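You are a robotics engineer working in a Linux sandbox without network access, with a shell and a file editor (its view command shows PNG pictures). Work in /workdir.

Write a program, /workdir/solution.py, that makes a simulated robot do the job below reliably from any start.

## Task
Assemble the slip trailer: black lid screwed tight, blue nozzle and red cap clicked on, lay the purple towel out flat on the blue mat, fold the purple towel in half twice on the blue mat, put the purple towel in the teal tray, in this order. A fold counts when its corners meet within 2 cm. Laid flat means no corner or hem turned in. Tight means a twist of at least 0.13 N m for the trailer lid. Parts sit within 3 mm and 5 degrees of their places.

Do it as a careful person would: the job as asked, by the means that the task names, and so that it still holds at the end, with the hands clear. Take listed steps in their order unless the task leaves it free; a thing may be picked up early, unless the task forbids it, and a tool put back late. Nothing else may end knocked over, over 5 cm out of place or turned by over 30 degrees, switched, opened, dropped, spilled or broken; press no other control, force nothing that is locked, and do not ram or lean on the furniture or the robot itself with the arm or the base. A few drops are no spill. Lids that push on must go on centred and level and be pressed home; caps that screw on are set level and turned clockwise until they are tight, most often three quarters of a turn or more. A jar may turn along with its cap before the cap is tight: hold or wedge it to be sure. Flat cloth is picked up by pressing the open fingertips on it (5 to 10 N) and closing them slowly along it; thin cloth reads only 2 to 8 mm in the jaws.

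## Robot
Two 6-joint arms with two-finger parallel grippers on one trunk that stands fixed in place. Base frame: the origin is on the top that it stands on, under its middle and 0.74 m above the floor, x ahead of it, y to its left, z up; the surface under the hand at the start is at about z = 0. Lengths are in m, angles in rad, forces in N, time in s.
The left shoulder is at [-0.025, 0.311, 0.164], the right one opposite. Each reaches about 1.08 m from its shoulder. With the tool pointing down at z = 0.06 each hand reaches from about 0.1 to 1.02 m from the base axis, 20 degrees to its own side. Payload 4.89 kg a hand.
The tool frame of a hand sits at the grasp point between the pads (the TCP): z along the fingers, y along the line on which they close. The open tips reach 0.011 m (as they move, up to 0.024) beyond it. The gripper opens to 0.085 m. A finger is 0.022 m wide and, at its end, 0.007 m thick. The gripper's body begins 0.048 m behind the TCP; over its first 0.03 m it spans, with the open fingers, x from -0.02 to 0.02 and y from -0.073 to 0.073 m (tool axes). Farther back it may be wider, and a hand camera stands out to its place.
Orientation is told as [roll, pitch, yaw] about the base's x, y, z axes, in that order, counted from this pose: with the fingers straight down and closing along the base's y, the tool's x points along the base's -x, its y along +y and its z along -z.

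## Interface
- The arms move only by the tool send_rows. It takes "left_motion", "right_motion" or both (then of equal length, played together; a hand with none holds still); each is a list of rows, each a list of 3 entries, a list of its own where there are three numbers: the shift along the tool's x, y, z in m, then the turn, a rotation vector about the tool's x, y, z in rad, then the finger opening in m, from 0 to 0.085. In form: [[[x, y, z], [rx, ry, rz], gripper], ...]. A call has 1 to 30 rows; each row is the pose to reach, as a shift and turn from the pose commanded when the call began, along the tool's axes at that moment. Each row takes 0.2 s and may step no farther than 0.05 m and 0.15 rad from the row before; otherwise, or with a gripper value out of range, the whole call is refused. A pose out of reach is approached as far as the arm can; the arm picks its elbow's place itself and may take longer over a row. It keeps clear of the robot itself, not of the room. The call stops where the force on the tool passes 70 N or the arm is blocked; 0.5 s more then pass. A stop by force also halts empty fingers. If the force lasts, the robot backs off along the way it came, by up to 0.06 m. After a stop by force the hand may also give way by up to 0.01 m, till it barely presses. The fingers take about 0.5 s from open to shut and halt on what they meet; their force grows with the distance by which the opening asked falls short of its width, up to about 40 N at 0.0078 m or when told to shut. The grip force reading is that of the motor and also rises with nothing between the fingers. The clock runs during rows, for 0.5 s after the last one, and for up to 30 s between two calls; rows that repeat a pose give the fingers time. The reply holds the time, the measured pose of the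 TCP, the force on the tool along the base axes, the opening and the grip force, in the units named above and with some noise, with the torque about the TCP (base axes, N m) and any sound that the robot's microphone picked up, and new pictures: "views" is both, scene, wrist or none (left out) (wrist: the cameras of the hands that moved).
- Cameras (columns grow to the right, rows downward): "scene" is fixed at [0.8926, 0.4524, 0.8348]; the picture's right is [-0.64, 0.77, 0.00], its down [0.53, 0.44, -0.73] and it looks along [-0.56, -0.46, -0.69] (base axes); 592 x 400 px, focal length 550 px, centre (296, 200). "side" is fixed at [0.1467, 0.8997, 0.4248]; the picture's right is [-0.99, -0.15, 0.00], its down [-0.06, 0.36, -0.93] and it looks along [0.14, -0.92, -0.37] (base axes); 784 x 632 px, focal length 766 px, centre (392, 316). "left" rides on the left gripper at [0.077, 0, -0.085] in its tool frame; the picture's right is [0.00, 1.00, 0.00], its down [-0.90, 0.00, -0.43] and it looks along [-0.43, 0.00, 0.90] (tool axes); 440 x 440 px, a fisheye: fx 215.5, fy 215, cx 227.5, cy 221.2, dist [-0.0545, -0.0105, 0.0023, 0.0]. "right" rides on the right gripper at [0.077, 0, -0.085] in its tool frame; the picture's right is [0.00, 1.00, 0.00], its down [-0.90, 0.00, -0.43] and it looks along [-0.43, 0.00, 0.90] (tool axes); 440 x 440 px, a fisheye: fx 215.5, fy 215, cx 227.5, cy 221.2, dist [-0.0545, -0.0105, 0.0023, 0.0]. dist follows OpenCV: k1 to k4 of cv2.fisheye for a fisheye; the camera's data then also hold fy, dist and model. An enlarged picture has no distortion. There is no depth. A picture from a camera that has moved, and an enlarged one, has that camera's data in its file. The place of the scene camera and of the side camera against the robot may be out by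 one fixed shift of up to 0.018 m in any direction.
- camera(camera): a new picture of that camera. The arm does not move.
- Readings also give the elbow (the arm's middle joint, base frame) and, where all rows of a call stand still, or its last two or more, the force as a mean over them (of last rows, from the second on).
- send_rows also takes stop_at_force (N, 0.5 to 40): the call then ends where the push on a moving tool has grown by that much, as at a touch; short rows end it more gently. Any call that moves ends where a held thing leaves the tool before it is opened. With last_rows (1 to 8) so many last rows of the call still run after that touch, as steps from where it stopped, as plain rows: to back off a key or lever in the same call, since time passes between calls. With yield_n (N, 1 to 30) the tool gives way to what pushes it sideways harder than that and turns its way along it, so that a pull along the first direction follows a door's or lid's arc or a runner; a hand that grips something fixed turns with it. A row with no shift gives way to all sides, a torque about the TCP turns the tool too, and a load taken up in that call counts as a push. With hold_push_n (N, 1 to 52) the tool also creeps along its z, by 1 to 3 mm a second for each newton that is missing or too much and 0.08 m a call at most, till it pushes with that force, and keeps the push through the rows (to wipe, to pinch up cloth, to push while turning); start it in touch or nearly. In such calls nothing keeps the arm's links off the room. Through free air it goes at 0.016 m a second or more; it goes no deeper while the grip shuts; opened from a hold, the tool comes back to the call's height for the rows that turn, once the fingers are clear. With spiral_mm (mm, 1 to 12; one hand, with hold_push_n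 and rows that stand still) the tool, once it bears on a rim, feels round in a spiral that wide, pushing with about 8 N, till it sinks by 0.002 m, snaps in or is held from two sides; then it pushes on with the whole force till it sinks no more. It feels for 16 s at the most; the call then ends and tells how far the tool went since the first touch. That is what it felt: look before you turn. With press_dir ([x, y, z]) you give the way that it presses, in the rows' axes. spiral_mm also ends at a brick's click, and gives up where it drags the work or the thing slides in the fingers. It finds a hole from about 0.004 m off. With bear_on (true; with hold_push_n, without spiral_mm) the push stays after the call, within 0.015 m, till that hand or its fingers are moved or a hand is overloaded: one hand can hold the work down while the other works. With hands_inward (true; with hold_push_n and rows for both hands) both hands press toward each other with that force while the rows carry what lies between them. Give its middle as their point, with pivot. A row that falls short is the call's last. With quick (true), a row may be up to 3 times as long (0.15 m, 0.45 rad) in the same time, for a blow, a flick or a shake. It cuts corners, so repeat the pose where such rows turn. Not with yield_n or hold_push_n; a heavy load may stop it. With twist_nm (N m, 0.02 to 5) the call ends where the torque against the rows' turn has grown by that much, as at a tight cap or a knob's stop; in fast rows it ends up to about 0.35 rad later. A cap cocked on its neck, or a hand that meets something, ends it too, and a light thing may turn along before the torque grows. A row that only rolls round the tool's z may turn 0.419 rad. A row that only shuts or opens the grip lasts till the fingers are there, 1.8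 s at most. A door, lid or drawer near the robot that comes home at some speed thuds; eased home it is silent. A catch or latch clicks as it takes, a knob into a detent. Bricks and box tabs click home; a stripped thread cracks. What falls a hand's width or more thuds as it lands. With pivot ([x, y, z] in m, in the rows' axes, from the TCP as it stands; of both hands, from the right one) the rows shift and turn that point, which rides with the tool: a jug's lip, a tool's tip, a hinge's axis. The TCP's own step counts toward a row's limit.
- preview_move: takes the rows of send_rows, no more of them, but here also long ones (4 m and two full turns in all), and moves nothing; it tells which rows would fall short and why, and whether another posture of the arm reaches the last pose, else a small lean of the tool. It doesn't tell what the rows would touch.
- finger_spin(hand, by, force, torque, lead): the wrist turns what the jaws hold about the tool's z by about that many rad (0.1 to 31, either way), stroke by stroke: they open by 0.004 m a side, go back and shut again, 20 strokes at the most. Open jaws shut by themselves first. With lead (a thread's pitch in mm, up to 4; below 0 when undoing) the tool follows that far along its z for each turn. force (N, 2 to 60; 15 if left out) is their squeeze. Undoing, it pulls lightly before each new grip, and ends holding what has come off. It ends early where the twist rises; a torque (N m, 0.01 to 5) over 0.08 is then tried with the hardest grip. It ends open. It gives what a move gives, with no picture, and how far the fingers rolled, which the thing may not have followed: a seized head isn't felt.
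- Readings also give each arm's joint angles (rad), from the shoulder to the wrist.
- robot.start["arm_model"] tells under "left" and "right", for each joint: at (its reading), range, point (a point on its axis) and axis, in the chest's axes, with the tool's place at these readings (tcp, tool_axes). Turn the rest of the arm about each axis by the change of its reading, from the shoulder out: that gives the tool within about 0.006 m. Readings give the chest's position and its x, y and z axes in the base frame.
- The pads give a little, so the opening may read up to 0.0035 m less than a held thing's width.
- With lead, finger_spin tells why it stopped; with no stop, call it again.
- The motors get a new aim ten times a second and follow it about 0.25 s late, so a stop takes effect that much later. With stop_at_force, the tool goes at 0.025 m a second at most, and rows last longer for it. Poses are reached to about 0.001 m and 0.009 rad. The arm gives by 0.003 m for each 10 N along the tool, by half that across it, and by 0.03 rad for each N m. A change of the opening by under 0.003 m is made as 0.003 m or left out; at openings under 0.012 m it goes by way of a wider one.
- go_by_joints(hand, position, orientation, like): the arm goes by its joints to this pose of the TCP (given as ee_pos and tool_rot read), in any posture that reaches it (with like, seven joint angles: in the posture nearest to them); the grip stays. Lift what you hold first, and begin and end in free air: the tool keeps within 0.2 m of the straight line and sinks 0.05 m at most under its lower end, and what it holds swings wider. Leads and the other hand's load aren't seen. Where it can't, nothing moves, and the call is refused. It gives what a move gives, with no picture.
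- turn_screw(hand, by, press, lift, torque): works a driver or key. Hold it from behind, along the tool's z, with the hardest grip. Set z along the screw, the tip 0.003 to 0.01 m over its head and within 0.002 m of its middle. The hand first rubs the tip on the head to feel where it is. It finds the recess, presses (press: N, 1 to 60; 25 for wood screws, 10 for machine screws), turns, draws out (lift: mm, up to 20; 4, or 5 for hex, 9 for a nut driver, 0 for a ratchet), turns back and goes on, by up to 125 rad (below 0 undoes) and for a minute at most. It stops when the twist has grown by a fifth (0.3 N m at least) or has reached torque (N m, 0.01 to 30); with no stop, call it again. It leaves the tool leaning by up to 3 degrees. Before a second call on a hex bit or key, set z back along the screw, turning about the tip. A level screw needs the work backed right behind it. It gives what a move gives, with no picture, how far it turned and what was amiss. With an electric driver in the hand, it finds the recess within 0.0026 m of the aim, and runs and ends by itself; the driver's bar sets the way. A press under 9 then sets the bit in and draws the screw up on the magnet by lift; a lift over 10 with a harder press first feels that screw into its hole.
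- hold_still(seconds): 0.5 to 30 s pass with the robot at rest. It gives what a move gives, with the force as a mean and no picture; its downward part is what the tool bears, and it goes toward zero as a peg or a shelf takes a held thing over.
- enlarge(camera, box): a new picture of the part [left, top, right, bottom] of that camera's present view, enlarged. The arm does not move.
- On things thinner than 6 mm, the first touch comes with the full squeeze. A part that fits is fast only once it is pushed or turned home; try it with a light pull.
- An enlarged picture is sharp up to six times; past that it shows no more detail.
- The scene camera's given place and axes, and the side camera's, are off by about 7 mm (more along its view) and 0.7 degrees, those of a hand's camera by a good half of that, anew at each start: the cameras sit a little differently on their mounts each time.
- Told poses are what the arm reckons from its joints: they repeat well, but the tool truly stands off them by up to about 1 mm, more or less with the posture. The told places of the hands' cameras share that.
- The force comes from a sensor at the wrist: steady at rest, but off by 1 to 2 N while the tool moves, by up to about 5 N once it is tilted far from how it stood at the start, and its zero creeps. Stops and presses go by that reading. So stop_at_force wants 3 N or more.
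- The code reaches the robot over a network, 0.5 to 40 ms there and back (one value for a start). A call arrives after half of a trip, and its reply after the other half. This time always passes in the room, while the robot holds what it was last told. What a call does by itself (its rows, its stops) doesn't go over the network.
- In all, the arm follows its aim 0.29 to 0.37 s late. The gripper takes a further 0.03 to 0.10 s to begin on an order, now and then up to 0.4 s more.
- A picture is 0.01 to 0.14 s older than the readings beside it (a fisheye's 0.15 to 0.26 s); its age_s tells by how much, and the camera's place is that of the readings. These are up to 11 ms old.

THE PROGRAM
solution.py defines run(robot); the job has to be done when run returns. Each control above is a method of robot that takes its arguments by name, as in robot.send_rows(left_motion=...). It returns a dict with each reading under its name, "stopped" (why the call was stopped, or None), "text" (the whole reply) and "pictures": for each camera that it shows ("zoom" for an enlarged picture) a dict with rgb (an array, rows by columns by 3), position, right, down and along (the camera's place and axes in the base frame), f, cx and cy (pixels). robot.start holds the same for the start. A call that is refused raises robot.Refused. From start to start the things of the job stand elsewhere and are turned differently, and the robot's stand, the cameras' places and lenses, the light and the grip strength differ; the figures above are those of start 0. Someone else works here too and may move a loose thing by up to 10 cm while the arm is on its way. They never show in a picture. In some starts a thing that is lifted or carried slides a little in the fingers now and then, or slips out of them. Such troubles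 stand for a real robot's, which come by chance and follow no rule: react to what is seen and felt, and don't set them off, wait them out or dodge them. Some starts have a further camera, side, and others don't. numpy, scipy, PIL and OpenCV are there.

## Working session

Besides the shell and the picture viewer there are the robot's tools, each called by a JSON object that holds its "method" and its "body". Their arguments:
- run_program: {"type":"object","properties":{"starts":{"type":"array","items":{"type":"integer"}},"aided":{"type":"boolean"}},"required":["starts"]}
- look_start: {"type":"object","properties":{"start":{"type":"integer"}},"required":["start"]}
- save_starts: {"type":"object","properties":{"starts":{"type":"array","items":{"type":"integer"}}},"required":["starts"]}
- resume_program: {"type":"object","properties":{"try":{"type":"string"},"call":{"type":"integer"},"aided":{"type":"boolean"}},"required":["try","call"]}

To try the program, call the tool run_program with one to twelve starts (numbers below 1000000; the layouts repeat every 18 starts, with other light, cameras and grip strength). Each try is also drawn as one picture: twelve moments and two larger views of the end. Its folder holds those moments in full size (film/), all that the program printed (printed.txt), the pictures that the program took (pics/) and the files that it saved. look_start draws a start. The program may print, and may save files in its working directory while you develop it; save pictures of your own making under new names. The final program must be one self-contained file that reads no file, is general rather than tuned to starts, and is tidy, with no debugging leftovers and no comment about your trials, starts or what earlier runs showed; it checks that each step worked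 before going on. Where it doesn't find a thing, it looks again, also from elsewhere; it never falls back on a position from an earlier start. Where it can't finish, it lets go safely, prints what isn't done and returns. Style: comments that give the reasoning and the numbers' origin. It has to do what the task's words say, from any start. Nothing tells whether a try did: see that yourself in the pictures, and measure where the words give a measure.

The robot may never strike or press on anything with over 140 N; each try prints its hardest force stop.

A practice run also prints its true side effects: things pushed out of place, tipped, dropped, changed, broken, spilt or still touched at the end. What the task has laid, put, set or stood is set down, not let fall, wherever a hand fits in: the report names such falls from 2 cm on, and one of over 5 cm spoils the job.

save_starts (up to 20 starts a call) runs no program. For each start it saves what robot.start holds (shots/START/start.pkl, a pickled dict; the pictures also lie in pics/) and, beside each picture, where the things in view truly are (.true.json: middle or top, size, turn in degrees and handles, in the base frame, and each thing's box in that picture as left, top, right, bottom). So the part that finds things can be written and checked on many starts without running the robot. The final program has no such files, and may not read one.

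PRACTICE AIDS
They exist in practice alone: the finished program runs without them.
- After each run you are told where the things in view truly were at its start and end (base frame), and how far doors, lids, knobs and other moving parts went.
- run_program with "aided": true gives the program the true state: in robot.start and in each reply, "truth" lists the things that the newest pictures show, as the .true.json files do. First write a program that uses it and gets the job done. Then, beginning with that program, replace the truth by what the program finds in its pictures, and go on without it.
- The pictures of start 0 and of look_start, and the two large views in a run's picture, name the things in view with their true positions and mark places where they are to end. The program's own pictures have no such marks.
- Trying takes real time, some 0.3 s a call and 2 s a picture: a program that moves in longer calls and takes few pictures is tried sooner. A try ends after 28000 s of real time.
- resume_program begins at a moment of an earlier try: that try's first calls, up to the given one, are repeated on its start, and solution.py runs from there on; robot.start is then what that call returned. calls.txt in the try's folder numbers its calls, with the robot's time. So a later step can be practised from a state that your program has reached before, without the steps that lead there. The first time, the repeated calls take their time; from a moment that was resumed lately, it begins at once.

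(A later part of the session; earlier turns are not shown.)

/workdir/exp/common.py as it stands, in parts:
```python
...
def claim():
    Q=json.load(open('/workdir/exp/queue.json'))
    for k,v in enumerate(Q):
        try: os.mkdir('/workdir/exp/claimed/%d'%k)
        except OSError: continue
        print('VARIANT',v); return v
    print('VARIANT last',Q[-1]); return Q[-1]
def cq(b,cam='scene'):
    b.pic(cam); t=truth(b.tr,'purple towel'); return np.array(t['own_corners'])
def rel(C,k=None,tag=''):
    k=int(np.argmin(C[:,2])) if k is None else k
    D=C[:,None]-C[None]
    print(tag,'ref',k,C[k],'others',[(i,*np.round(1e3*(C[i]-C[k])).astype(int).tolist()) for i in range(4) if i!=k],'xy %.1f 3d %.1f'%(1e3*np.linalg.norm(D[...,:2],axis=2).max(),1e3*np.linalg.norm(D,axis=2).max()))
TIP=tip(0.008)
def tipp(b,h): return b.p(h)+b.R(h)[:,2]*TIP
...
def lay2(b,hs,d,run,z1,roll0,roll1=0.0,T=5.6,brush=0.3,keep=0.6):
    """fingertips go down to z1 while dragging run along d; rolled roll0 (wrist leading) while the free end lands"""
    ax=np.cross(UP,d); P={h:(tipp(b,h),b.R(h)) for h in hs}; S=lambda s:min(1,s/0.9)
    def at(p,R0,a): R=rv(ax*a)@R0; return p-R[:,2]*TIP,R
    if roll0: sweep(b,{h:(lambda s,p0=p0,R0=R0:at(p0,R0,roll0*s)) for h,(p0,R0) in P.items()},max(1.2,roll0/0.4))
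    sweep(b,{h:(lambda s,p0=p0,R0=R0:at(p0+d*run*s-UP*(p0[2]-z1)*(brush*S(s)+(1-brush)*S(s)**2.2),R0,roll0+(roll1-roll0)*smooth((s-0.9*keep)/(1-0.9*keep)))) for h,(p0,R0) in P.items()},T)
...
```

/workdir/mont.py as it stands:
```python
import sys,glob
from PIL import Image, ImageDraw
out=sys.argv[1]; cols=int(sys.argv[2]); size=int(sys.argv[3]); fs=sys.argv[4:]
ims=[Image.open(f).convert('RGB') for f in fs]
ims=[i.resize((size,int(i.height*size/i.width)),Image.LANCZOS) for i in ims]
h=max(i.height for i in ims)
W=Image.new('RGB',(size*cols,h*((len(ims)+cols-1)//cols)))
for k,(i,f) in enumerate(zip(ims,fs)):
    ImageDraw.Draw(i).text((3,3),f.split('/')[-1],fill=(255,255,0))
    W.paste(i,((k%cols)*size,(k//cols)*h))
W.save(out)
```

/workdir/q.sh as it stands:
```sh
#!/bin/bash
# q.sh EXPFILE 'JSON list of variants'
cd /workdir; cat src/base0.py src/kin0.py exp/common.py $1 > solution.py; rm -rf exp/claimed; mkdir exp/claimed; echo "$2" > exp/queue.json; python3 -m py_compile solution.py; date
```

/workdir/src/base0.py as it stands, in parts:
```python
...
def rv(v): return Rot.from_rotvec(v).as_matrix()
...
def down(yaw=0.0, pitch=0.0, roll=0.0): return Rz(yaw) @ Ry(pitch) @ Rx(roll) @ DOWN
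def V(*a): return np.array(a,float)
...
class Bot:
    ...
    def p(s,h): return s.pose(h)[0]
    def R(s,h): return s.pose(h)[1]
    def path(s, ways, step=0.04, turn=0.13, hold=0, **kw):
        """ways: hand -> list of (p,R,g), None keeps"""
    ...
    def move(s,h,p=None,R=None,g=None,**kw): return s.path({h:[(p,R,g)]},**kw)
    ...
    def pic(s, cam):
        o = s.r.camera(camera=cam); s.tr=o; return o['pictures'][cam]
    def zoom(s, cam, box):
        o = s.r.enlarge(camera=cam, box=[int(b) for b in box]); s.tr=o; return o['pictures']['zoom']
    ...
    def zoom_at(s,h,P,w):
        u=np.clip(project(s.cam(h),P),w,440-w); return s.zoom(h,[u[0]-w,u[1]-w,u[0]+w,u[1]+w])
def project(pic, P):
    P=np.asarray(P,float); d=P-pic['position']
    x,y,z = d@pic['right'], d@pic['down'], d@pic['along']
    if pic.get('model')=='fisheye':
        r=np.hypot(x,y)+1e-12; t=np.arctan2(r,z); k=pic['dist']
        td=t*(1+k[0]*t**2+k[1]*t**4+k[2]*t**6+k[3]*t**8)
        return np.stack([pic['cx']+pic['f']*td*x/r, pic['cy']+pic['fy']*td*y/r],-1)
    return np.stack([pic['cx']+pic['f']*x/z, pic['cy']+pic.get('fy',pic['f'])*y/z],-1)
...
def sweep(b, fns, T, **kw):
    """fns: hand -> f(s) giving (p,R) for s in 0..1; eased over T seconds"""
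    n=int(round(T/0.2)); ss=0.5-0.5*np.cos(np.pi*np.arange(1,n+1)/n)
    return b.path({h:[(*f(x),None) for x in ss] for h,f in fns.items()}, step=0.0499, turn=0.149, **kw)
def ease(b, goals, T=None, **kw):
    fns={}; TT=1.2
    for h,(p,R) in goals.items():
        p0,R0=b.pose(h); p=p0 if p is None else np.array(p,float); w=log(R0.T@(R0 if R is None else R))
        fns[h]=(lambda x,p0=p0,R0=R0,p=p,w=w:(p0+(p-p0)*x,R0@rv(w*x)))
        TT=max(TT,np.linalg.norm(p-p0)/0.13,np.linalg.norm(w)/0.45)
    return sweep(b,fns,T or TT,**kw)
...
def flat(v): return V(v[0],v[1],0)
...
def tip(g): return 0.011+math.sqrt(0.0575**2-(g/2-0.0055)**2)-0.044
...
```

{"method": "run_program", "body": {"starts": [0,2,3,9,11,18], "aided": true}}

```text
start 0: the program ran to its end; ended at 177 s after 76 calls; force stops 0; side effects: none; picture: runs/030_start0/film.png
truly, at the start (base frame, m): slip trailer bottle middle [0.543, -0.162, 0.042], turned 14.0 degrees; trailer lid middle [0.409, -0.198, 0.013], turned -108.0 degrees; trailer nozzle middle [0.233, -0.135, 0.007], turned -75.0 degrees; nozzle cap middle [0.278, -0.233, 0.008], turned 59.0 degrees; purple towel middle [0.3, 0.172, 0.021], its own corners [[0.219, 0.154, 0.003], [0.323, 0.248, 0.004], [0.432, 0.155, 0.003], [0.239, 0.075, 0.003]], 29% lying open; blue mat top [0.42, 0.125, 0.0], turned -90.0 degrees; teal tray top [0.489, -0.382, 0.004], turned -85.0 degrees; teal tray middle [0.489, -0.382, 0.02], turned 5.0 degrees
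truly, at the end (base frame, m): slip trailer bottle middle [0.543, -0.162, 0.042], turned 14.0 degrees; trailer lid middle [0.409, -0.198, 0.013], turned -108.0 degrees; trailer nozzle middle [0.233, -0.135, 0.007], turned -75.0 degrees; nozzle cap middle [0.278, -0.233, 0.008], turned 59.0 degrees; purple towel middle [0.499, -0.384, 0.02], its own corners [[0.587, -0.446, 0.027], [0.579, -0.458, 0.007], [0.586, -0.421, 0.008], [0.568, -0.443, 0.007]], 25% lying open; blue mat top [0.42, 0.125, 0.0], turned -90.0 degrees; teal tray top [0.489, -0.382, 0.004], turned -85.0 degrees; teal tray middle [0.489, -0.382, 0.02], turned 5.0 degrees; clay pat middle [0.86, -0.35, 0.134], turned -81.0 degrees; folded orange t-shirt middle [0.351, 0.55, 0.031], turned -89.0 degrees; clay pat middle [0.86, -0.275, 0.134], turned -79.0 degrees; round sponge middle [0.87, -0.46, 0.134]; folded orange t-shirt middle [0.35, 0.542, 0.01], turned -91.0 degrees; clay pat middle [0.86, -0.2, 0.134], turned -79.0 degrees; orange t-shirt middle [0.655, 0.575, 0.036], its own corners (two of the hem, then the upper outer ends) [[0.585, 0.573, 0.006], [0.646, 0.574, 0.006], [0.685, 0.479, 0.005], [0.598, 0.656, 0.009]], the middle of its top edge [0.74, 0.577, 0.007], 19% lying open; shirt basket middle [0.65, 0.57, 0.03], turned -90.0 degrees
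truly, parts that move: clay scale tare button slides from 0 (shut) to 2 (open) mm: -0 at the start, -0 to -0 on the way, -0 at the end
VARIANT {'kroll': 0.8, 'flip': {'roll': 0.7, 'back': 0.1, 'zland': 0.028}, 'carry': {'side': 0.09}}
hem r 0.0041; FLAT 394 383 265 275 diag 479 467
pinch r 0.0041; pinch l 0.0043; F1 B-A [ 6. -1.  7.] C-D [10. -3. 18.] [0.514 0.145 0.003]
edge [0.0081, 0.0081]; held ref 3 [0.508 0.148 0.003] others [(0, -38, -2, 25), (1, -15, -5, 46), (2, 6, -1, 9)] xy 44.0 3d 48.6
F2 ref 3 [0.508 0.148 0.003] others [(0, -4, -2, 22), (1, 13, -3, 10), (2, 6, 0, 6)] xy 17.0 3d 22.4
pinch r 0.0165; hang ref 3 [0.473 0.134 0.25 ] others [(0, -6, 3, 50), (1, 4, 5, 31), (2, 4, 6, 23)] xy 10.4 3d 50.4
landed ref 3 [ 0.567 -0.443  0.007] others [(0, 14, 19, 35), (1, 16, 17, 13), (2, 17, 21, 6)] xy 27.0 3d 42.2
TRAY ref 3 [ 0.568 -0.443  0.007] others [(0, 19, -3, 20), (1, 11, -15, 0), (2, 18, 22, 1)] xy 37.7 3d 37.7
drag dir [ 0.0872 -0.9962 -0.    ]

start 2: the program ran to its end; ended at 178 s after 76 calls; force stops 0; side effects: none; picture: runs/030_start2/film.png
truly, at the start (base frame, m): slip trailer bottle middle [0.579, -0.176, 0.042], turned -90.0 degrees; trailer lid middle [0.358, -0.207, 0.013], turned -66.0 degrees; trailer nozzle middle [0.222, -0.265, 0.007], turned 170.0 degrees; nozzle cap middle [0.487, -0.168, 0.008], turned 136.0 degrees; purple towel middle [0.3, 0.172, 0.021], its own corners [[0.219, 0.154, 0.003], [0.323, 0.248, 0.004], [0.432, 0.155, 0.003], [0.239, 0.074, 0.003]], 29% lying open; blue mat top [0.42, 0.125, 0.0], turned -90.0 degrees; teal tray top [0.451, -0.405, 0.004], turned -76.0 degrees; teal tray middle [0.451, -0.405, 0.02], turned 14.0 degrees
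truly, at the end (base frame, m): slip trailer bottle middle [0.579, -0.176, 0.042], turned -90.0 degrees; trailer lid middle [0.358, -0.207, 0.013], turned -66.0 degrees; trailer nozzle middle [0.222, -0.265, 0.007], turned 170.0 degrees; nozzle cap middle [0.471, -0.254, 0.007], turned 174.0 degrees; purple towel middle [0.447, -0.307, 0.028], its own corners [[0.55, -0.431, 0.007], [0.53, -0.24, 0.019], [0.505, -0.147, 0.004], [0.483, -0.256, 0.06]], 34% lying open; blue mat top [0.42, 0.125, 0.0], turned -90.0 degrees; teal tray top [0.451, -0.405, 0.004], turned -76.0 degrees; teal tray middle [0.451, -0.405, 0.02], turned 14.0 degrees; folded orange t-shirt middle [0.351, 0.55, 0.031], turned -89.0 degrees; folded orange t-shirt middle [0.35, 0.542, 0.01], turned -91.0 degrees; round sponge middle [0.87, -0.46, 0.134]; clay pat middle [0.86, -0.2, 0.134], turned -79.0 degrees; orange t-shirt middle [0.655, 0.575, 0.036], its own corners (two of the hem, then the upper outer ends) [[0.585, 0.573, 0.006], [0.647, 0.574, 0.006], [0.685, 0.479, 0.005], [0.598, 0.655, 0.009]], the middle of its top edge [0.74, 0.577, 0.007], 19% lying open; shirt basket middle [0.65, 0.57, 0.03], turned -90.0 degrees
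truly, parts that move: clay scale tare button slides from 0 (shut) to 2 (open) mm: -0 at the start, -0 to -0 on the way, -0 at the end
VARIANT {'kroll': 0.8, 'over': 3, 'flip': {'roll': 0.7, 'back': 0.1, 'rise': 0.33}, 'carry': {'inset': 0.034, 'g': 0.05}}
hem r 0.004; FLAT 394 386 265 266 diag 472 472
pinch r 0.004; pinch l 0.004; F1 B-A [7. 4. 8.] C-D [ 8. 10.  5.] [0.515 0.145 0.003]
edge [0.0084, 0.0077]; held ref 3 [0.508 0.148 0.003] others [(0, -35, -5, 36), (1, -8, -2, 57), (2, 7, 4, 8)] xy 43.0 3d 57.6
F2 ref 3 [0.508 0.148 0.003] others [(0, 8, -2, 21), (1, 21, 10, 11), (2, 7, 4, 5)] xy 23.3 3d 25.7
pinch r 0.0077; hang ref 3 [0.468 0.138 0.061] others [(0, 27, -13, 220), (1, 69, -49, -52), (2, 54, 10, -56)] xy 84.6 3d 278.3
landed ref 3 [ 0.483 -0.257  0.061] others [(0, 61, -176, -47), (1, 47, 17, -41), (2, 22, 110, -57)] xy 288.6 3d 288.8
TRAY ref 3 [ 0.483 -0.256  0.06 ] others [(0, 67, -175, -53), (1, 47, 16, -41), (2, 22, 109, -56)] xy 287.5 3d 287.6
drag dir [ 0.2419 -0.9703 -0.    ]

start 3: the program ran to its end; ended at 178 s after 76 calls; force stops 0; side effects: none; picture: runs/030_start3/film.png
truly, at the start (base frame, m): slip trailer bottle middle [0.501, -0.186, 0.042], turned -41.0 degrees; trailer lid middle [0.402, -0.205, 0.013], turned 78.0 degrees; trailer nozzle middle [0.348, -0.168, 0.007], turned 51.0 degrees; nozzle cap middle [0.301, -0.201, 0.008], turned -13.0 degrees; purple towel middle [0.3, 0.172, 0.021], its own corners [[0.219, 0.154, 0.003], [0.323, 0.248, 0.004], [0.432, 0.155, 0.003], [0.239, 0.074, 0.003]], 29% lying open; blue mat top [0.42, 0.125, 0.0], turned -90.0 degrees; teal tray top [0.417, -0.397, 0.004], turned -77.0 degrees; teal tray middle [0.417, -0.397, 0.02], turned 13.0 degrees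; clay pat middle [0.86, -0.2, 0.134], turned -79.0 degrees; clay pat middle [0.86, -0.275, 0.134], turned -79.0 degrees
truly, at the end (base frame, m): slip trailer bottle middle [0.501, -0.186, 0.042], turned -41.0 degrees; trailer lid middle [0.402, -0.205, 0.013], turned 78.0 degrees; trailer nozzle middle [0.348, -0.168, 0.007], turned 51.0 degrees; nozzle cap middle [0.301, -0.201, 0.008], turned -13.0 degrees; purple towel middle [0.436, -0.356, 0.026], its own corners [[0.514, -0.438, 0.036], [0.519, -0.441, 0.012], [0.523, -0.416, 0.007], [0.523, -0.262, 0.01]], 24% lying open; blue mat top [0.42, 0.125, 0.0], turned -90.0 degrees; teal tray top [0.417, -0.397, 0.004], turned -77.0 degrees; teal tray middle [0.417, -0.397, 0.02], turned 13.0 degrees; folded orange t-shirt middle [0.351, 0.55, 0.031], turned -89.0 degrees; folded orange t-shirt middle [0.35, 0.542, 0.01], turned -91.0 degrees; round sponge middle [0.87, -0.46, 0.134]; clay pat middle [0.86, -0.275, 0.134], turned -79.0 degrees; orange t-shirt middle [0.655, 0.575, 0.036], its own corners (two of the hem, then the upper outer ends) [[0.585, 0.573, 0.006], [0.647, 0.574, 0.006], [0.685, 0.479, 0.005], [0.598, 0.655, 0.009]], the middle of its top edge [0.74, 0.577, 0.007], 19% lying open; shirt basket middle [0.65, 0.57, 0.03], turned -90.0 degrees; clay pat middle [0.86, -0.2, 0.134], turned -79.0 degrees
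truly, parts that move: clay scale tare button slides from 0 (shut) to 2 (open) mm: -0 at the start, -0 to -0 on the way, -0 at the end
VARIANT {'kroll': 0.8, 'flip': {'roll': 0.7, 'back': 0.1, 'zland': 0.05, 'up': 0.02}, 'carry': {'side': 0.05}}
hem r 0.0036; FLAT 397 385 266 261 diag 478 465
pinch r 0.0044; pinch l 0.0044; F1 B-A [12. -3.  7.] C-D [11.  8.  6.] [0.514 0.143 0.003]
edge [0.0088, 0.01]; held ref 3 [0.508 0.144 0.003] others [(0, -42, -3, 46), (1, -13, 1, 68), (2, 12, -2, 7)] xy 54.0 3d 69.2
F2 ref 3 [0.508 0.144 0.003] others [(0, 1, -2, 23), (1, 15, 2, 12), (2, 12, -2, 6)] xy 15.1 3d 23.1
pinch r 0.0148; hang ref 3 [0.427 0.176 0.088] others [(0, 35, -43, 208), (1, 42, -33, 193), (2, 36, -36, 185)] xy 55.4 3d 215.3
landed ref 3 [ 0.523 -0.262  0.01 ] others [(0, -10, -150, 29), (1, 2, -150, 14), (2, 1, -143, 3)] xy 150.3 3d 153.1
TRAY ref 3 [ 0.523 -0.262  0.01 ] others [(0, -9, -176, 26), (1, -4, -179, 2), (2, 0, -154, -3)] xy 179.0 3d 179.1
drag dir [ 0.225  -0.9744 -0.    ]

start 9: the program ran to its end; ended at 182 s after 77 calls; force stops 0; side effects: none; picture: runs/030_start9/film.png
truly, at the start (base frame, m): slip trailer bottle middle [0.577, -0.177, 0.042], turned -120.0 degrees; trailer lid middle [0.484, -0.202, 0.013], turned 88.0 degrees; trailer nozzle middle [0.269, -0.23, 0.007], turned -109.0 degrees; nozzle cap middle [0.358, -0.189, 0.008], turned 177.0 degrees; purple towel middle [0.3, 0.172, 0.021], its own corners [[0.219, 0.154, 0.003], [0.323, 0.248, 0.004], [0.432, 0.155, 0.003], [0.239, 0.074, 0.003]], 29% lying open; blue mat top [0.42, 0.125, 0.0], turned -90.0 degrees; teal tray top [0.41, -0.389, 0.004], turned -88.0 degrees; teal tray middle [0.41, -0.389, 0.02], turned 2.0 degrees; clay pat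 middle [0.86, -0.2, 0.134], turned -79.0 degrees; round sponge middle [0.87, -0.46, 0.134]; clay pat middle [0.86, -0.275, 0.134], turned -79.0 degrees
truly, at the end (base frame, m): slip trailer bottle middle [0.577, -0.177, 0.042], turned -120.0 degrees; trailer lid middle [0.484, -0.202, 0.013], turned 88.0 degrees; trailer nozzle middle [0.269, -0.23, 0.007], turned -109.0 degrees; nozzle cap middle [0.358, -0.189, 0.008], turned 177.0 degrees; purple towel middle [0.426, -0.367, 0.022], its own corners [[0.5, -0.46, 0.021], [0.497, -0.469, 0.007], [0.508, -0.43, 0.007], [0.516, -0.309, 0.007]], 26% lying open; blue mat top [0.42, 0.125, 0.0], turned -90.0 degrees; teal tray top [0.41, -0.389, 0.004], turned -88.0 degrees; teal tray middle [0.41, -0.389, 0.02], turned 2.0 degrees; folded orange t-shirt middle [0.351, 0.55, 0.031], turned -89.0 degrees; folded orange t-shirt middle [0.35, 0.542, 0.01], turned -91.0 degrees; clay pat middle [0.86, -0.35, 0.134], turned -81.0 degrees; round sponge middle [0.87, -0.46, 0.134]; clay pat middle [0.86, -0.275, 0.134], turned -79.0 degrees; orange t-shirt middle [0.655, 0.575, 0.036], its own corners (two of the hem, then the upper outer ends) [[0.585, 0.573, 0.006], [0.647, 0.574, 0.006], [0.685, 0.479, 0.005], [0.598, 0.655, 0.009]], the middle of its top edge [0.74, 0.577, 0.007], 19% lying open; shirt basket middle [0.65, 0.57, 0.03], turned -90.0 degrees; clay pat middle [0.86, -0.2, 0.134], turned -79.0 degrees
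truly, parts that move: clay scale tare button slides from 0 (shut) to 2 (open) mm: -0 at the start, -0 to -0 on the way, -0 at the end
VARIANT {'kroll': 0.8, 'flip': {'roll': 0.7, 'back': 0.1, 'tug': 0.01}, 'carry': {}}
hem r 0.0043; FLAT 392 381 269 266 diag 477 462
pinch r 0.0043; pinch l 0.0048; F1 B-A [10.  0.  6.] C-D [8. 4. 9.] [0.514 0.145 0.003]
edge [0.0084, 0.0103]; held ref 3 [0.508 0.148 0.003] others [(0, -43, -4, 37), (1, -14, -2, 58), (2, 9, 0, 6)] xy 52.2 3d 60.7
F2 ref 3 [0.508 0.148 0.003] others [(0, -3, -2, 26), (1, 14, -1, 11), (2, 10, 0, 5)] xy 17.0 3d 26.2
pinch r 0.0132; hang ref 3 [0.45  0.151 0.072] others [(0, 26, -20, 240), (1, 32, -11, 214), (2, 29, -12, 202)] xy 33.8 3d 242.2
landed ref 3 [ 0.516 -0.309  0.007] others [(0, -29, -136, 43), (1, -18, -137, 11), (2, -18, -124, 0)] xy 139.1 3d 145.6
TRAY ref 3 [ 0.516 -0.309  0.007] others [(0, -16, -151, 14), (1, -19, -160, 0), (2, -8, -121, 0)] xy 161.1 3d 161.1
drag dir [ 0.0349 -0.9994 -0.    ]

start 11: the program ran to its end; ended at 184 s after 77 calls; force stops 0; side effects: none; picture: runs/030_start11/film.png
truly, at the start (base frame, m): slip trailer bottle middle [0.305, -0.176, 0.042], turned -87.0 degrees; trailer lid middle [0.515, -0.187, 0.013], turned -126.0 degrees; trailer nozzle middle [0.213, -0.283, 0.007], turned -98.0 degrees; nozzle cap middle [0.462, -0.167, 0.008], turned 176.0 degrees; purple towel middle [0.3, 0.172, 0.021], its own corners [[0.219, 0.154, 0.003], [0.323, 0.248, 0.004], [0.432, 0.155, 0.003], [0.239, 0.074, 0.003]], 29% lying open; blue mat top [0.42, 0.125, 0.0], turned -90.0 degrees; teal tray top [0.499, -0.397, 0.004], turned -87.0 degrees; teal tray middle [0.499, -0.397, 0.02], turned 3.0 degrees
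truly, at the end (base frame, m): slip trailer bottle middle [0.305, -0.176, 0.042], turned -87.0 degrees; trailer lid middle [0.515, -0.187, 0.013], turned -126.0 degrees; trailer nozzle middle [0.213, -0.283, 0.007], turned -98.0 degrees; nozzle cap middle [0.462, -0.167, 0.008], turned 176.0 degrees; purple towel middle [0.512, -0.392, 0.02], its own corners [[0.602, -0.45, 0.025], [0.604, -0.46, 0.014], [0.605, -0.456, 0.009], [0.599, -0.402, 0.007]], 25% lying open; blue mat top [0.42, 0.125, 0.0], turned -90.0 degrees; teal tray top [0.499, -0.397, 0.004], turned -87.0 degrees; teal tray middle [0.499, -0.397, 0.02], turned 3.0 degrees; clay pat middle [0.86, -0.35, 0.134], turned -81.0 degrees; round sponge middle [0.87, -0.46, 0.134]; clay pat middle [0.86, -0.275, 0.134], turned -79.0 degrees; folded orange t-shirt middle [0.351, 0.55, 0.031], turned -89.0 degrees; folded orange t-shirt middle [0.35, 0.542, 0.01], turned -91.0 degrees; clay pat middle [0.86, -0.2, 0.134], turned -79.0 degrees; orange t-shirt middle [0.655, 0.575, 0.036], its own corners (two of the hem, then the upper outer ends) [[0.585, 0.573, 0.006], [0.647, 0.574, 0.006], [0.685, 0.479, 0.005], [0.598, 0.655, 0.009]], the middle of its top edge [0.74, 0.577, 0.007], 19% lying open; shirt basket middle [0.65, 0.57, 0.03], turned -90.0 degrees
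truly, parts that move: clay scale tare button slides from 0 (shut) to 2 (open) mm: -0 at the start, -0 to -0 on the way, -0 at the end
VARIANT {'kroll': 0.8, 'flip': {'roll': 0.7, 'back': 0.1, 'g': 0.045}, 'carry': {'roll': 0.5}}
hem r 0.0044; FLAT 397 388 266 267 diag 478 470
pinch r 0.0041; pinch l 0.0044; F1 B-A [12.  0.  6.] C-D [13.  5.  6.] [0.512 0.143 0.003]
edge [0.0071, 0.0122]; held ref 3 [0.507 0.146 0.003] others [(0, -44, -4, 33), (1, -18, 0, 56), (2, 11, 0, 7)] xy 55.1 3d 61.0
F2 ref 3 [0.507 0.146 0.003] others [(0, -3, -2, 23), (1, 12, 1, 15), (2, 11, 0, 7)] xy 15.3 3d 23.3
pinch r 0.016; hang ref 3 [0.464 0.139 0.254] others [(0, 10, -8, 48), (1, 22, -6, 33), (2, 15, -6, 17)] xy 22.8 3d 49.7
landed ref 3 [ 0.598 -0.403  0.007] others [(0, -15, -45, 35), (1, -11, -53, 15), (2, -7, -47, 4)] xy 54.1 3d 58.9
TRAY ref 3 [ 0.599 -0.402  0.007] others [(0, 3, -48, 18), (1, 5, -58, 7), (2, 6, -54, 2)] xy 58.2 3d 58.6
drag dir [ 0.0523 -0.9986 -0.    ]

start 18: the program ran to its end; ended at 172 s after 76 calls; force stops 0; side effects: none; picture: runs/030_start18/film.png
truly, at the start (base frame, m): slip trailer bottle middle [0.543, -0.162, 0.042], turned 14.0 degrees; trailer lid middle [0.409, -0.198, 0.013], turned -108.0 degrees; trailer nozzle middle [0.233, -0.135, 0.007], turned -75.0 degrees; nozzle cap middle [0.278, -0.233, 0.008], turned 59.0 degrees; purple towel middle [0.3, 0.172, 0.021], its own corners [[0.219, 0.154, 0.003], [0.323, 0.248, 0.004], [0.432, 0.155, 0.003], [0.239, 0.074, 0.003]], 29% lying open; blue mat top [0.42, 0.125, 0.0], turned -90.0 degrees; teal tray top [0.489, -0.382, 0.004], turned -85.0 degrees; teal tray middle [0.489, -0.382, 0.02], turned 5.0 degrees; clay pat middle [0.86, -0.2, 0.134],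 turned -79.0 degrees; round sponge middle [0.87, -0.46, 0.134]; clay pat middle [0.86, -0.275, 0.134], turned -79.0 degrees
truly, at the end (base frame, m): slip trailer bottle middle [0.543, -0.162, 0.042], turned 14.0 degrees; trailer lid middle [0.409, -0.198, 0.013], turned -108.0 degrees; trailer nozzle middle [0.233, -0.135, 0.007], turned -75.0 degrees; nozzle cap middle [0.278, -0.233, 0.008], turned 59.0 degrees; purple towel middle [0.499, -0.357, 0.023], its own corners [[0.583, -0.433, 0.013], [0.581, -0.447, 0.007], [0.585, -0.358, 0.007], [0.575, -0.299, 0.007]], 24% lying open; blue mat top [0.42, 0.125, 0.0], turned -90.0 degrees; teal tray top [0.489, -0.382, 0.004], turned -85.0 degrees; teal tray middle [0.489, -0.382, 0.02], turned 5.0 degrees; clay pat middle [0.86, -0.35, 0.134], turned -81.0 degrees; folded orange t-shirt middle [0.351, 0.55, 0.031], turned -89.0 degrees; clay pat middle [0.86, -0.275, 0.134], turned -79.0 degrees; round sponge middle [0.87, -0.46, 0.134]; folded orange t-shirt middle [0.35, 0.542, 0.01], turned -91.0 degrees; clay pat middle [0.86, -0.2, 0.134], turned -79.0 degrees; orange t-shirt middle [0.655, 0.575, 0.036], its own corners (two of the hem, then the upper outer ends) [[0.585, 0.573, 0.006], [0.647, 0.574, 0.006], [0.685, 0.479, 0.005], [0.598, 0.655, 0.009]], the middle of its top edge [0.74, 0.577, 0.007], 19% lying open; shirt basket middle [0.65, 0.57, 0.03], turned -90.0 degrees
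truly, parts that move: clay scale tare button slides from 0 (shut) to 2 (open) mm: -0 at the start, -0 to -0 on the way, -0 at the end
VARIANT {'kroll': 0.8, 'flip': {'roll': 0.45, 'back': 0, 'rise': 0.45}, 'carry': {'inset': 0.05, 'g': 0.07, 'side': 0.08, 'run': 0.1}}
hem r 0.0044; FLAT 398 384 266 272 diag 479 470
pinch r 0.004; pinch l 0.004; F1 B-A [11.  3.  6.] C-D [11.  8.  7.] [0.513 0.146 0.003]
edge [0.008, 0.0124]; held ref 3 [0.506 0.148 0.003] others [(0, -40, -3, 35), (1, -16, 1, 61), (2, 11, 4, 5)] xy 51.5 3d 63.1
F2 ref 3 [0.506 0.149 0.003] others [(0, -1, -2, 26), (1, 15, 3, 11), (2, 11, 3, 6)] xy 16.8 3d 26.1
pinch r 0.0132; hang ref 3 [0.443 0.135 0.084] others [(0, 30, 2, 203), (1, 23, 11, 169), (2, 16, 5, 155)] xy 30.1 3d 205.2
landed ref 3 [ 0.575 -0.299  0.007] others [(0, -3, -133, 23), (1, 10, -129, 0), (2, 9, -58, 0)] xy 133.0 3d 135.0
TRAY ref 3 [ 0.575 -0.299  0.007] others [(0, 8, -134, 6), (1, 6, -148, 0), (2, 10, -59, 0)] xy 148.1 3d 148.1
drag dir [ 0.0872 -0.9962 -0.    ]
```

```bash
cd /workdir; ls -d runs/* | tail -6; python3 mont.py v/m.png 6 300 $(for r in $(ls -d runs/* | tail -6); do ls $r/pics/*_right.png | tail -3; done)
```

```text
runs/030_start0
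runs/030_start11
runs/030_start18
runs/030_start2
runs/030_start3
runs/030_start9
```

```bash
cd /workdir
tail -22 runs/030_start11/calls.txt | cut -c1-110 | head -10
cat > exp/e27.py <<'E'
def scoop(b,h,c,n,yaw,g,out,roll,push,endroll=None):
    ax=np.cross(UP,n); R=rv(ax*roll)@down(yaw); m=flat(c)+n*(out-g/2*math.cos(roll))
    P=lambda z:m+UP*(z+g/2*math.sin(roll))-R[:,2]*tip(g)
    b.path({h:[(P(0.12),R,g),(P(0.022),None,None)]})
    b.move(h,P(-0.01),R,stop_at_force=3,step=0.01); z0=(b.p(h)-P(0))[2]
    y=R[:,1]*np.sign(R[:,1]@n)
    b.rel({h:[(-y*(g-max(x,0.016))/2,x) for x in (g,g,*np.arange(g-0.006,0.0119,-0.006),0,0)]},hold_push_n=push)
    print('scoop touch %.4f gap'%z0,b.last[h+'_finger_gap'],'tip',tipp(b,h)-flat(c))
def run(robot):
    b=Bot(robot); v=claim(); h='right'; C=cq(b,'left'); rel(C,3,'before')
    e=V(1,0,0); n=V(0,-1,0); T=V(0.499,-0.397,0); y=math.radians(3); u=V(math.cos(y),math.sin(y),0)
    b.move('left',V(0.4,0.5,0.35)); c=flat(C[3])-0.062*e+0.197*n
    ease(b,{h:(c+0.25*UP,down(np.pi/2))}); ease(b,{h:(None,down(np.pi))})
    scoop(b,h,c,n,np.pi,v['g'],0.008,v['roll'],v.get('push',10)); b.zoom_at(h,tipp(b,h),80)
    p0=tipp(b,h); R0=b.R(h); L=(C[3]-p0)@-n
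    sweep(b,{h:lambda s:(p0-n*(L-0.02)*s+UP*(L+0.02)*math.sin(s*np.pi/2)-R0[:,2]*TIP,R0)},3)
    ease(b,{h:(flat(b.p(h))+0.36*UP,down(np.pi))}); rel(cq(b,'right'),3,'hang'); print(b.last[h+'_finger_gap'])
    d=-u; c=T-0.118*d
    ease(b,{h:(c+0.36*UP,down(y+np.pi/2))})
    ease(b,{h:(c+(L+0.055)*UP,None)})
    lay2(b,[h],d,L+0.02,0.03,v.get('lroll',0),T=4.4,brush=0.35)
    rel(cq(b,'right'),3,'landed'); g=0.06
    b.path({h:[(b.p(h)+d*(x-0.015)/2,None,x) for x in (*np.arange(0.025,g+0.006,0.01),g+0.005)]}); b.zoom_at(h,tipp(b,h),80); b.move(h,b.p(h)+V(0,0,0.12))
    b.move(h,T+V(0.06,0,0.16),down(),0.085); C=cq(b,h); rel(C,3,'TRAY')
E
./q.sh exp/e27.py '[{"g":0.07,"roll":0.33},{"g":0.055,"roll":0.45}]'
```

```text
56 140.2 s send_rows
57 141.5 s send_rows
58 144.8 s send_rows
59 148.1 s send_rows
60 148.2 s camera
61 151.3 s send_rows
62 154.6 s send_rows
63 156.9 s send_rows
64 159.0 s send_rows
65 162.2 s send_rows
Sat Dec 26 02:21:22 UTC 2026
```

{"method": "resume_program", "body": {"try": "030_start11", "call": 60, "aided": true}}

```text
start 11: the program ran to its end; ended at 191 s after 20 calls; force stops 0; side effects: none; picture: runs/031_start11/film.png
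truly, at the start (base frame, m): slip trailer bottle middle [0.305, -0.176, 0.042], turned -87.0 degrees; trailer lid middle [0.515, -0.187, 0.013], turned -126.0 degrees; trailer nozzle middle [0.213, -0.283, 0.007], turned -98.0 degrees; nozzle cap middle [0.462, -0.167, 0.008], turned 176.0 degrees; purple towel middle [0.3, 0.172, 0.021], its own corners [[0.219, 0.154, 0.003], [0.323, 0.248, 0.004], [0.432, 0.155, 0.003], [0.239, 0.074, 0.003]], 29% lying open; blue mat top [0.42, 0.125, 0.0], turned -90.0 degrees; teal tray top [0.499, -0.397, 0.004], turned -87.0 degrees; teal tray middle [0.499, -0.397, 0.02], turned 3.0 degrees
truly, at the end (base frame, m): slip trailer bottle middle [0.305, -0.176, 0.042], turned -87.0 degrees; trailer lid middle [0.515, -0.187, 0.013], turned -126.0 degrees; trailer nozzle middle [0.213, -0.283, 0.007], turned -98.0 degrees; nozzle cap middle [0.462, -0.167, 0.008], turned 176.0 degrees; purple towel middle [0.51, -0.394, 0.017], its own corners [[0.608, -0.446, 0.026], [0.611, -0.454, 0.014], [0.608, -0.45, 0.008], [0.57, -0.398, 0.007]], 27% lying open; blue mat top [0.42, 0.125, 0.0], turned -90.0 degrees; teal tray top [0.499, -0.397, 0.004], turned -87.0 degrees; teal tray middle [0.499, -0.397, 0.02], turned 3.0 degrees; clay pat middle [0.86, -0.35, 0.134], turned -81.0 degrees; round sponge middle [0.87, -0.46, 0.134]; clay pat middle [0.86, -0.275, 0.134], turned -79.0 degrees; folded orange t-shirt middle [0.351, 0.55, 0.031], turned -89.0 degrees; folded orange t-shirt middle [0.35, 0.542, 0.01], turned -91.0 degrees; clay pat middle [0.86, -0.2, 0.134], turned -79.0 degrees; orange t-shirt middle [0.655, 0.575, 0.036], its own corners (two of the hem, then the upper outer ends) [[0.585, 0.573, 0.006], [0.647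, 0.574, 0.006], [0.685, 0.479, 0.005], [0.598, 0.655, 0.009]], the middle of its top edge [0.74, 0.577, 0.007], 19% lying open; shirt basket middle [0.65, 0.57, 0.03], turned -90.0 degrees
truly, parts that move: clay scale tare button slides from 0 (shut) to 2 (open) mm: -0 at the start, -0 to -0 on the way, -0 at the end
VARIANT {'g': 0.07, 'roll': 0.33}
before ref 3 [0.507 0.146 0.003] others [(0, -3, -2, 23), (1, 12, 1, 15), (2, 11, 0, 7)] xy 15.3 3d 23.3
scoop touch 0.0012 gap 0.0112 tip [0.0014 0.0556 0.0105]
hang ref 3 [0.471 0.091 0.158] others [(0, 31, 45, 36), (1, 35, 30, 20), (2, 29, 22, 15)] xy 54.6 3d 65.4
0.0109
landed ref 3 [ 0.57  -0.398  0.007] others [(0, 38, -48, 19), (1, 41, -56, 8), (2, 38, -52, 2)] xy 69.4 3d 69.9
TRAY ref 3 [ 0.57  -0.398  0.007] others [(0, 38, -48, 19), (1, 41, -56, 7), (2, 38, -52, 1)] xy 69.4 3d 69.8
```

{"method": "resume_program", "body": {"try": "030_start11", "call": 60, "aided": true}}

```text
start 11: the program ran to its end; ended at 191 s after 20 calls; force stops 0; side effects: none; picture: runs/032_start11/film.png
truly, at the start (base frame, m): slip trailer bottle middle [0.305, -0.176, 0.042], turned -87.0 degrees; trailer lid middle [0.515, -0.187, 0.013], turned -126.0 degrees; trailer nozzle middle [0.213, -0.283, 0.007], turned -98.0 degrees; nozzle cap middle [0.462, -0.167, 0.008], turned 176.0 degrees; purple towel middle [0.3, 0.172, 0.021], its own corners [[0.219, 0.154, 0.003], [0.323, 0.248, 0.004], [0.432, 0.155, 0.003], [0.239, 0.074, 0.003]], 29% lying open; blue mat top [0.42, 0.125, 0.0], turned -90.0 degrees; teal tray top [0.499, -0.397, 0.004], turned -87.0 degrees; teal tray middle [0.499, -0.397, 0.02], turned 3.0 degrees
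truly, at the end (base frame, m): slip trailer bottle middle [0.305, -0.176, 0.042], turned -87.0 degrees; trailer lid middle [0.515, -0.187, 0.013], turned -126.0 degrees; trailer nozzle middle [0.213, -0.283, 0.007], turned -98.0 degrees; nozzle cap middle [0.462, -0.167, 0.008], turned 176.0 degrees; purple towel middle [0.511, -0.391, 0.017], its own corners [[0.607, -0.447, 0.027], [0.605, -0.457, 0.015], [0.605, -0.452, 0.009], [0.558, -0.391, 0.007]], 28% lying open; blue mat top [0.42, 0.125, 0.0], turned -90.0 degrees; teal tray top [0.499, -0.397, 0.004], turned -87.0 degrees; teal tray middle [0.499, -0.397, 0.02], turned 3.0 degrees; clay pat middle [0.86, -0.35, 0.134], turned -81.0 degrees; round sponge middle [0.87, -0.46, 0.134]; clay pat middle [0.86, -0.275, 0.134], turned -79.0 degrees; folded orange t-shirt middle [0.351, 0.55, 0.031], turned -89.0 degrees; folded orange t-shirt middle [0.35, 0.542, 0.01], turned -91.0 degrees; clay pat middle [0.86, -0.2, 0.134], turned -79.0 degrees; orange t-shirt middle [0.655, 0.575, 0.036], its own corners (two of the hem, then the upper outer ends) [[0.585, 0.573, 0.006], [0.647, 0.574, 0.006], [0.685, 0.479, 0.005], [0.598, 0.655, 0.009]], the middle of its top edge [0.74, 0.577, 0.007], 19% lying open; shirt basket middle [0.65, 0.57, 0.03], turned -90.0 degrees
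truly, parts that move: clay scale tare button slides from 0 (shut) to 2 (open) mm: -0 at the start, -0 to -0 on the way, -0 at the end
VARIANT {'g': 0.055, 'roll': 0.45}
before ref 3 [0.507 0.146 0.003] others [(0, -3, -2, 23), (1, 12, 1, 15), (2, 11, 0, 7)] xy 15.3 3d 23.3
scoop touch 0.0020 gap 0.0088 tip [0.0008 0.0413 0.0091]
hang ref 3 [0.458 0.086 0.131] others [(0, 50, 49, 48), (1, 52, 35, 38), (2, 45, 27, 30)] xy 70.0 3d 84.9
0.0088
landed ref 3 [ 0.558 -0.391  0.007] others [(0, 49, -56, 20), (1, 47, -66, 8), (2, 46, -61, 2)] xy 81.0 3d 81.4
TRAY ref 3 [ 0.558 -0.391  0.007] others [(0, 49, -56, 20), (1, 47, -66, 8), (2, 47, -61, 2)] xy 81.0 3d 81.4
```

```bash
cd /workdir; python3 mont.py v/m.png 5 350 $(for r in $(ls -d runs/* | tail -2); do ls $r/pics/*_{right,zoom}.png | sort | tail -5; done)
```

```text
(no output)
```

View /workdir/v/m.png

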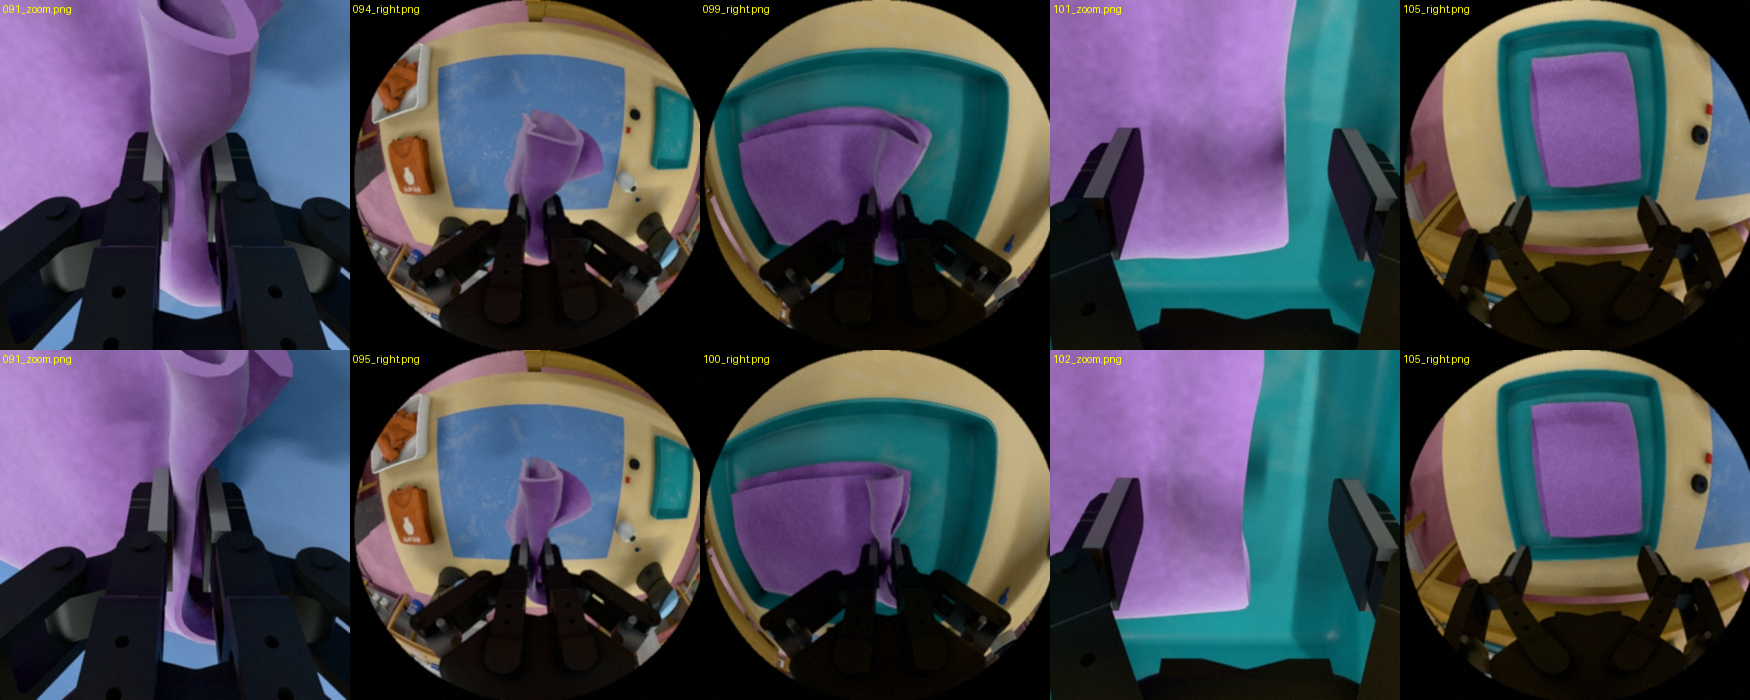

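```bash
cd /workdir && ls runs/031_start11/film; python3 -c "
from PIL import Image; import glob
print([Image.open(f).size for f in sorted(glob.glob('runs/031_start11/film/*.png'))][:3])"; python3 mont.py v/m.png 3 600 $(ls runs/031_start11/film/*.png | sed -n '4,9p')
```

```text
00_0s.png
01_13s.png
02_39s.png
03_53s.png
04_65s.png
05_78s.png
06_96s.png
07_114s.png
08_130s.png
09_145s.png
10_177s.png
11_191s.png
[(640, 400), (640, 400), (640, 400)]
```

View /workdir/v/m.png

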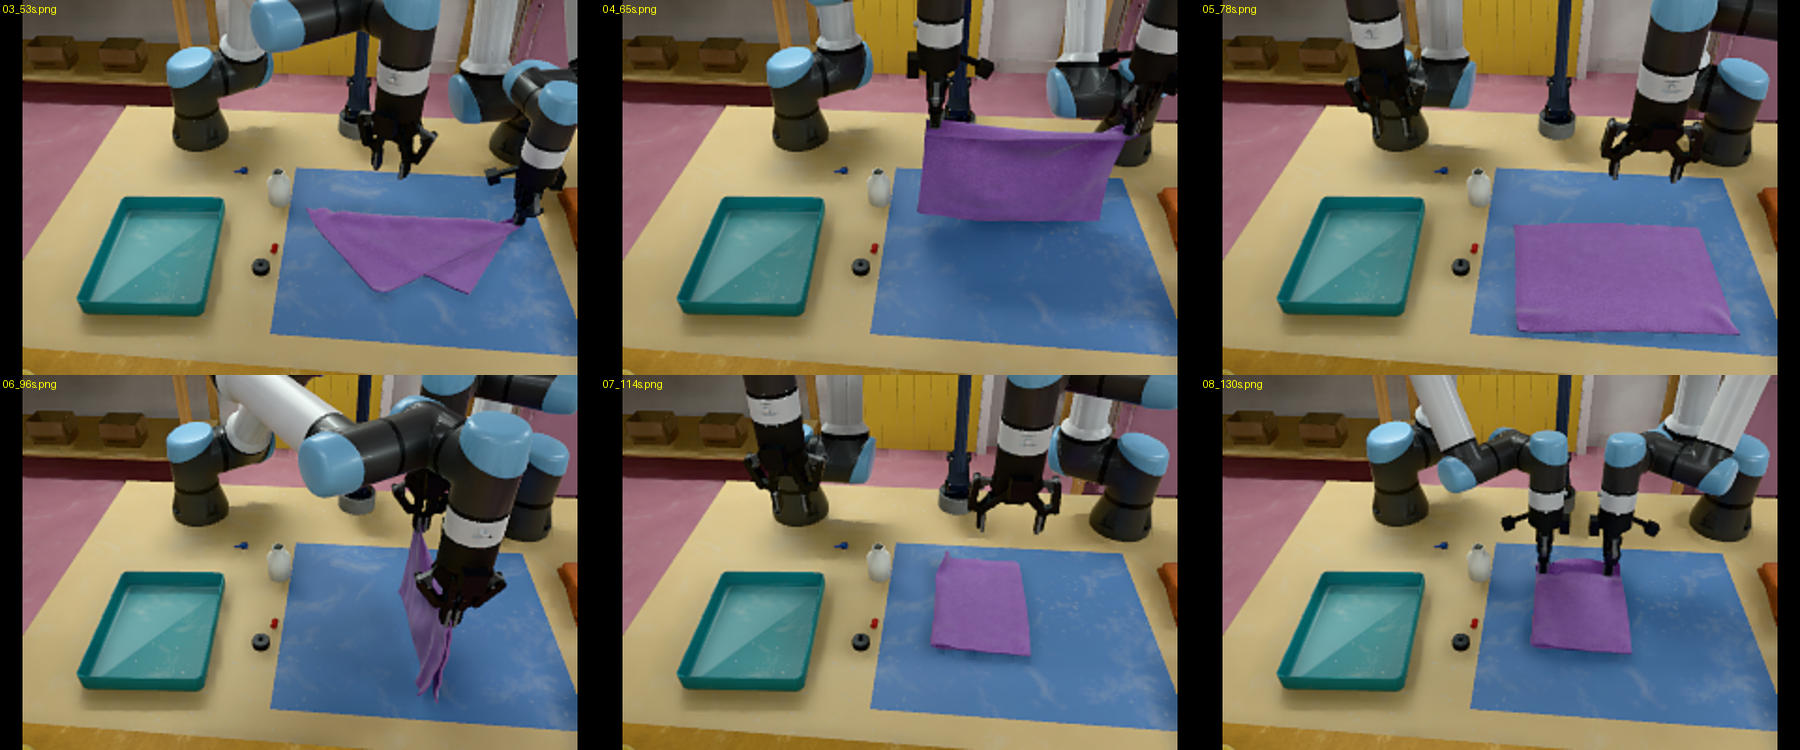

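```bash
cd /workdir && cat >> exp/common.py <<'E'
def zs(b,P,w,cam='scene'):
    c=b.r.start['pictures'].get(cam) if cam in b.r.start.get('pictures',{}) else None
    if c is None: c=b.pic(cam); b.r.start.setdefault('pictures',{})[cam]=c
    u=project(c,P); H,W=c['rgb'].shape[:2]; u=np.clip(u,w,[W-w,H-w]); return b.zoom(cam,[u[0]-w,u[1]-w,u[0]+w,u[1]+w])
E
python3 - <<'E'
s=open('/workdir/exp/e27.py').read()
s=s.replace("b.zoom_at(h,tipp(b,h),80)\n    p0","zs(b,tipp(b,h)+0.02*UP,40)\n    p0")
s=s.replace("    ease(b,{h:(flat(b.p(h))+0.36*UP,down(np.pi))}); rel(cq(b,'right'),3,'hang'); print(b.last[h+'_finger_gap'])",
"    zs(b,tipp(b,h)-0.07*UP,75); ease(b,{h:(flat(b.p(h))+0.26*UP,down(np.pi))}); rel(cq(b,'right'),3,'hang'); zs(b,tipp(b,h)-0.07*UP,75); ease(b,{h:(None,down(np.pi/2))}); zs(b,tipp(b,h)-0.07*UP,75); ease(b,{h:(None,down(0))}); zs(b,tipp(b,h)-0.07*UP,75); return")
open('/workdir/exp/e28.py','w').write(s)
E
./q.sh exp/e28.py '[{"g":0.07,"roll":0.33},{"g":0.085,"roll":0.33}]'
```

```text
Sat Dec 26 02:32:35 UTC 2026
```

{"method": "resume_program", "body": {"try": "030_start11", "call": 60, "aided": true}}

```text
start 11: the program ran to its end; ended at 181 s after 18 calls; force stops 0; side effects: club towel is still touched; picture: runs/033_start11/film.png
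truly, at the start (base frame, m): slip trailer bottle middle [0.305, -0.176, 0.042], turned -87.0 degrees; trailer lid middle [0.515, -0.187, 0.013], turned -126.0 degrees; trailer nozzle middle [0.213, -0.283, 0.007], turned -98.0 degrees; nozzle cap middle [0.462, -0.167, 0.008], turned 176.0 degrees; purple towel middle [0.3, 0.172, 0.021], its own corners [[0.219, 0.154, 0.003], [0.323, 0.248, 0.004], [0.432, 0.155, 0.003], [0.239, 0.074, 0.003]], 29% lying open; blue mat top [0.42, 0.125, 0.0], turned -90.0 degrees; teal tray top [0.499, -0.397, 0.004], turned -87.0 degrees; teal tray middle [0.499, -0.397, 0.02], turned 3.0 degrees
truly, at the end (base frame, m): slip trailer bottle middle [0.305, -0.176, 0.042], turned -87.0 degrees; trailer lid middle [0.515, -0.187, 0.013], turned -126.0 degrees; trailer nozzle middle [0.213, -0.283, 0.007], turned -98.0 degrees; nozzle cap middle [0.462, -0.167, 0.008], turned 176.0 degrees; purple towel middle [0.447, 0.117, 0.17], its own corners [[0.393, 0.091, 0.088], [0.376, 0.097, 0.083], [0.377, 0.12, 0.077], [0.42, 0.15, 0.052]], 8% lying open; blue mat top [0.42, 0.125, 0.0], turned -90.0 degrees; teal tray top [0.499, -0.397, 0.004], turned -87.0 degrees; folded orange t-shirt middle [0.351, 0.55, 0.031], turned -89.0 degrees; folded orange t-shirt middle [0.35, 0.542, 0.01], turned -91.0 degrees; orange t-shirt middle [0.655, 0.575, 0.036], its own corners (two of the hem, then the upper outer ends) [[0.585, 0.573, 0.006], [0.647, 0.574, 0.006], [0.685, 0.479, 0.005], [0.598, 0.655, 0.009]], the middle of its top edge [0.74, 0.577, 0.007], 19% lying open; shirt basket middle [0.65, 0.57, 0.03], turned -90.0 degrees
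VARIANT {'g': 0.07, 'roll': 0.33}
before ref 3 [0.507 0.146 0.003] others [(0, -3, -2, 23), (1, 12, 1, 15), (2, 11, 0, 7)] xy 15.3 3d 23.3
scoop touch 0.0016 gap 0.0105 tip [0.0011 0.0558 0.0105]
hang ref 3 [0.471 0.085 0.055] others [(0, 38, 55, 42), (1, 44, 39, 25), (2, 40, 30, 21)] xy 66.9 3d 78.9
```

```bash
cd /workdir; python3 mont.py v/m.png 5 380 $(for r in $(ls -d runs/* | tail -1); do ls $r/pics/*_zoom.png | sort | tail -5; done)
```

```text
(no output)
```

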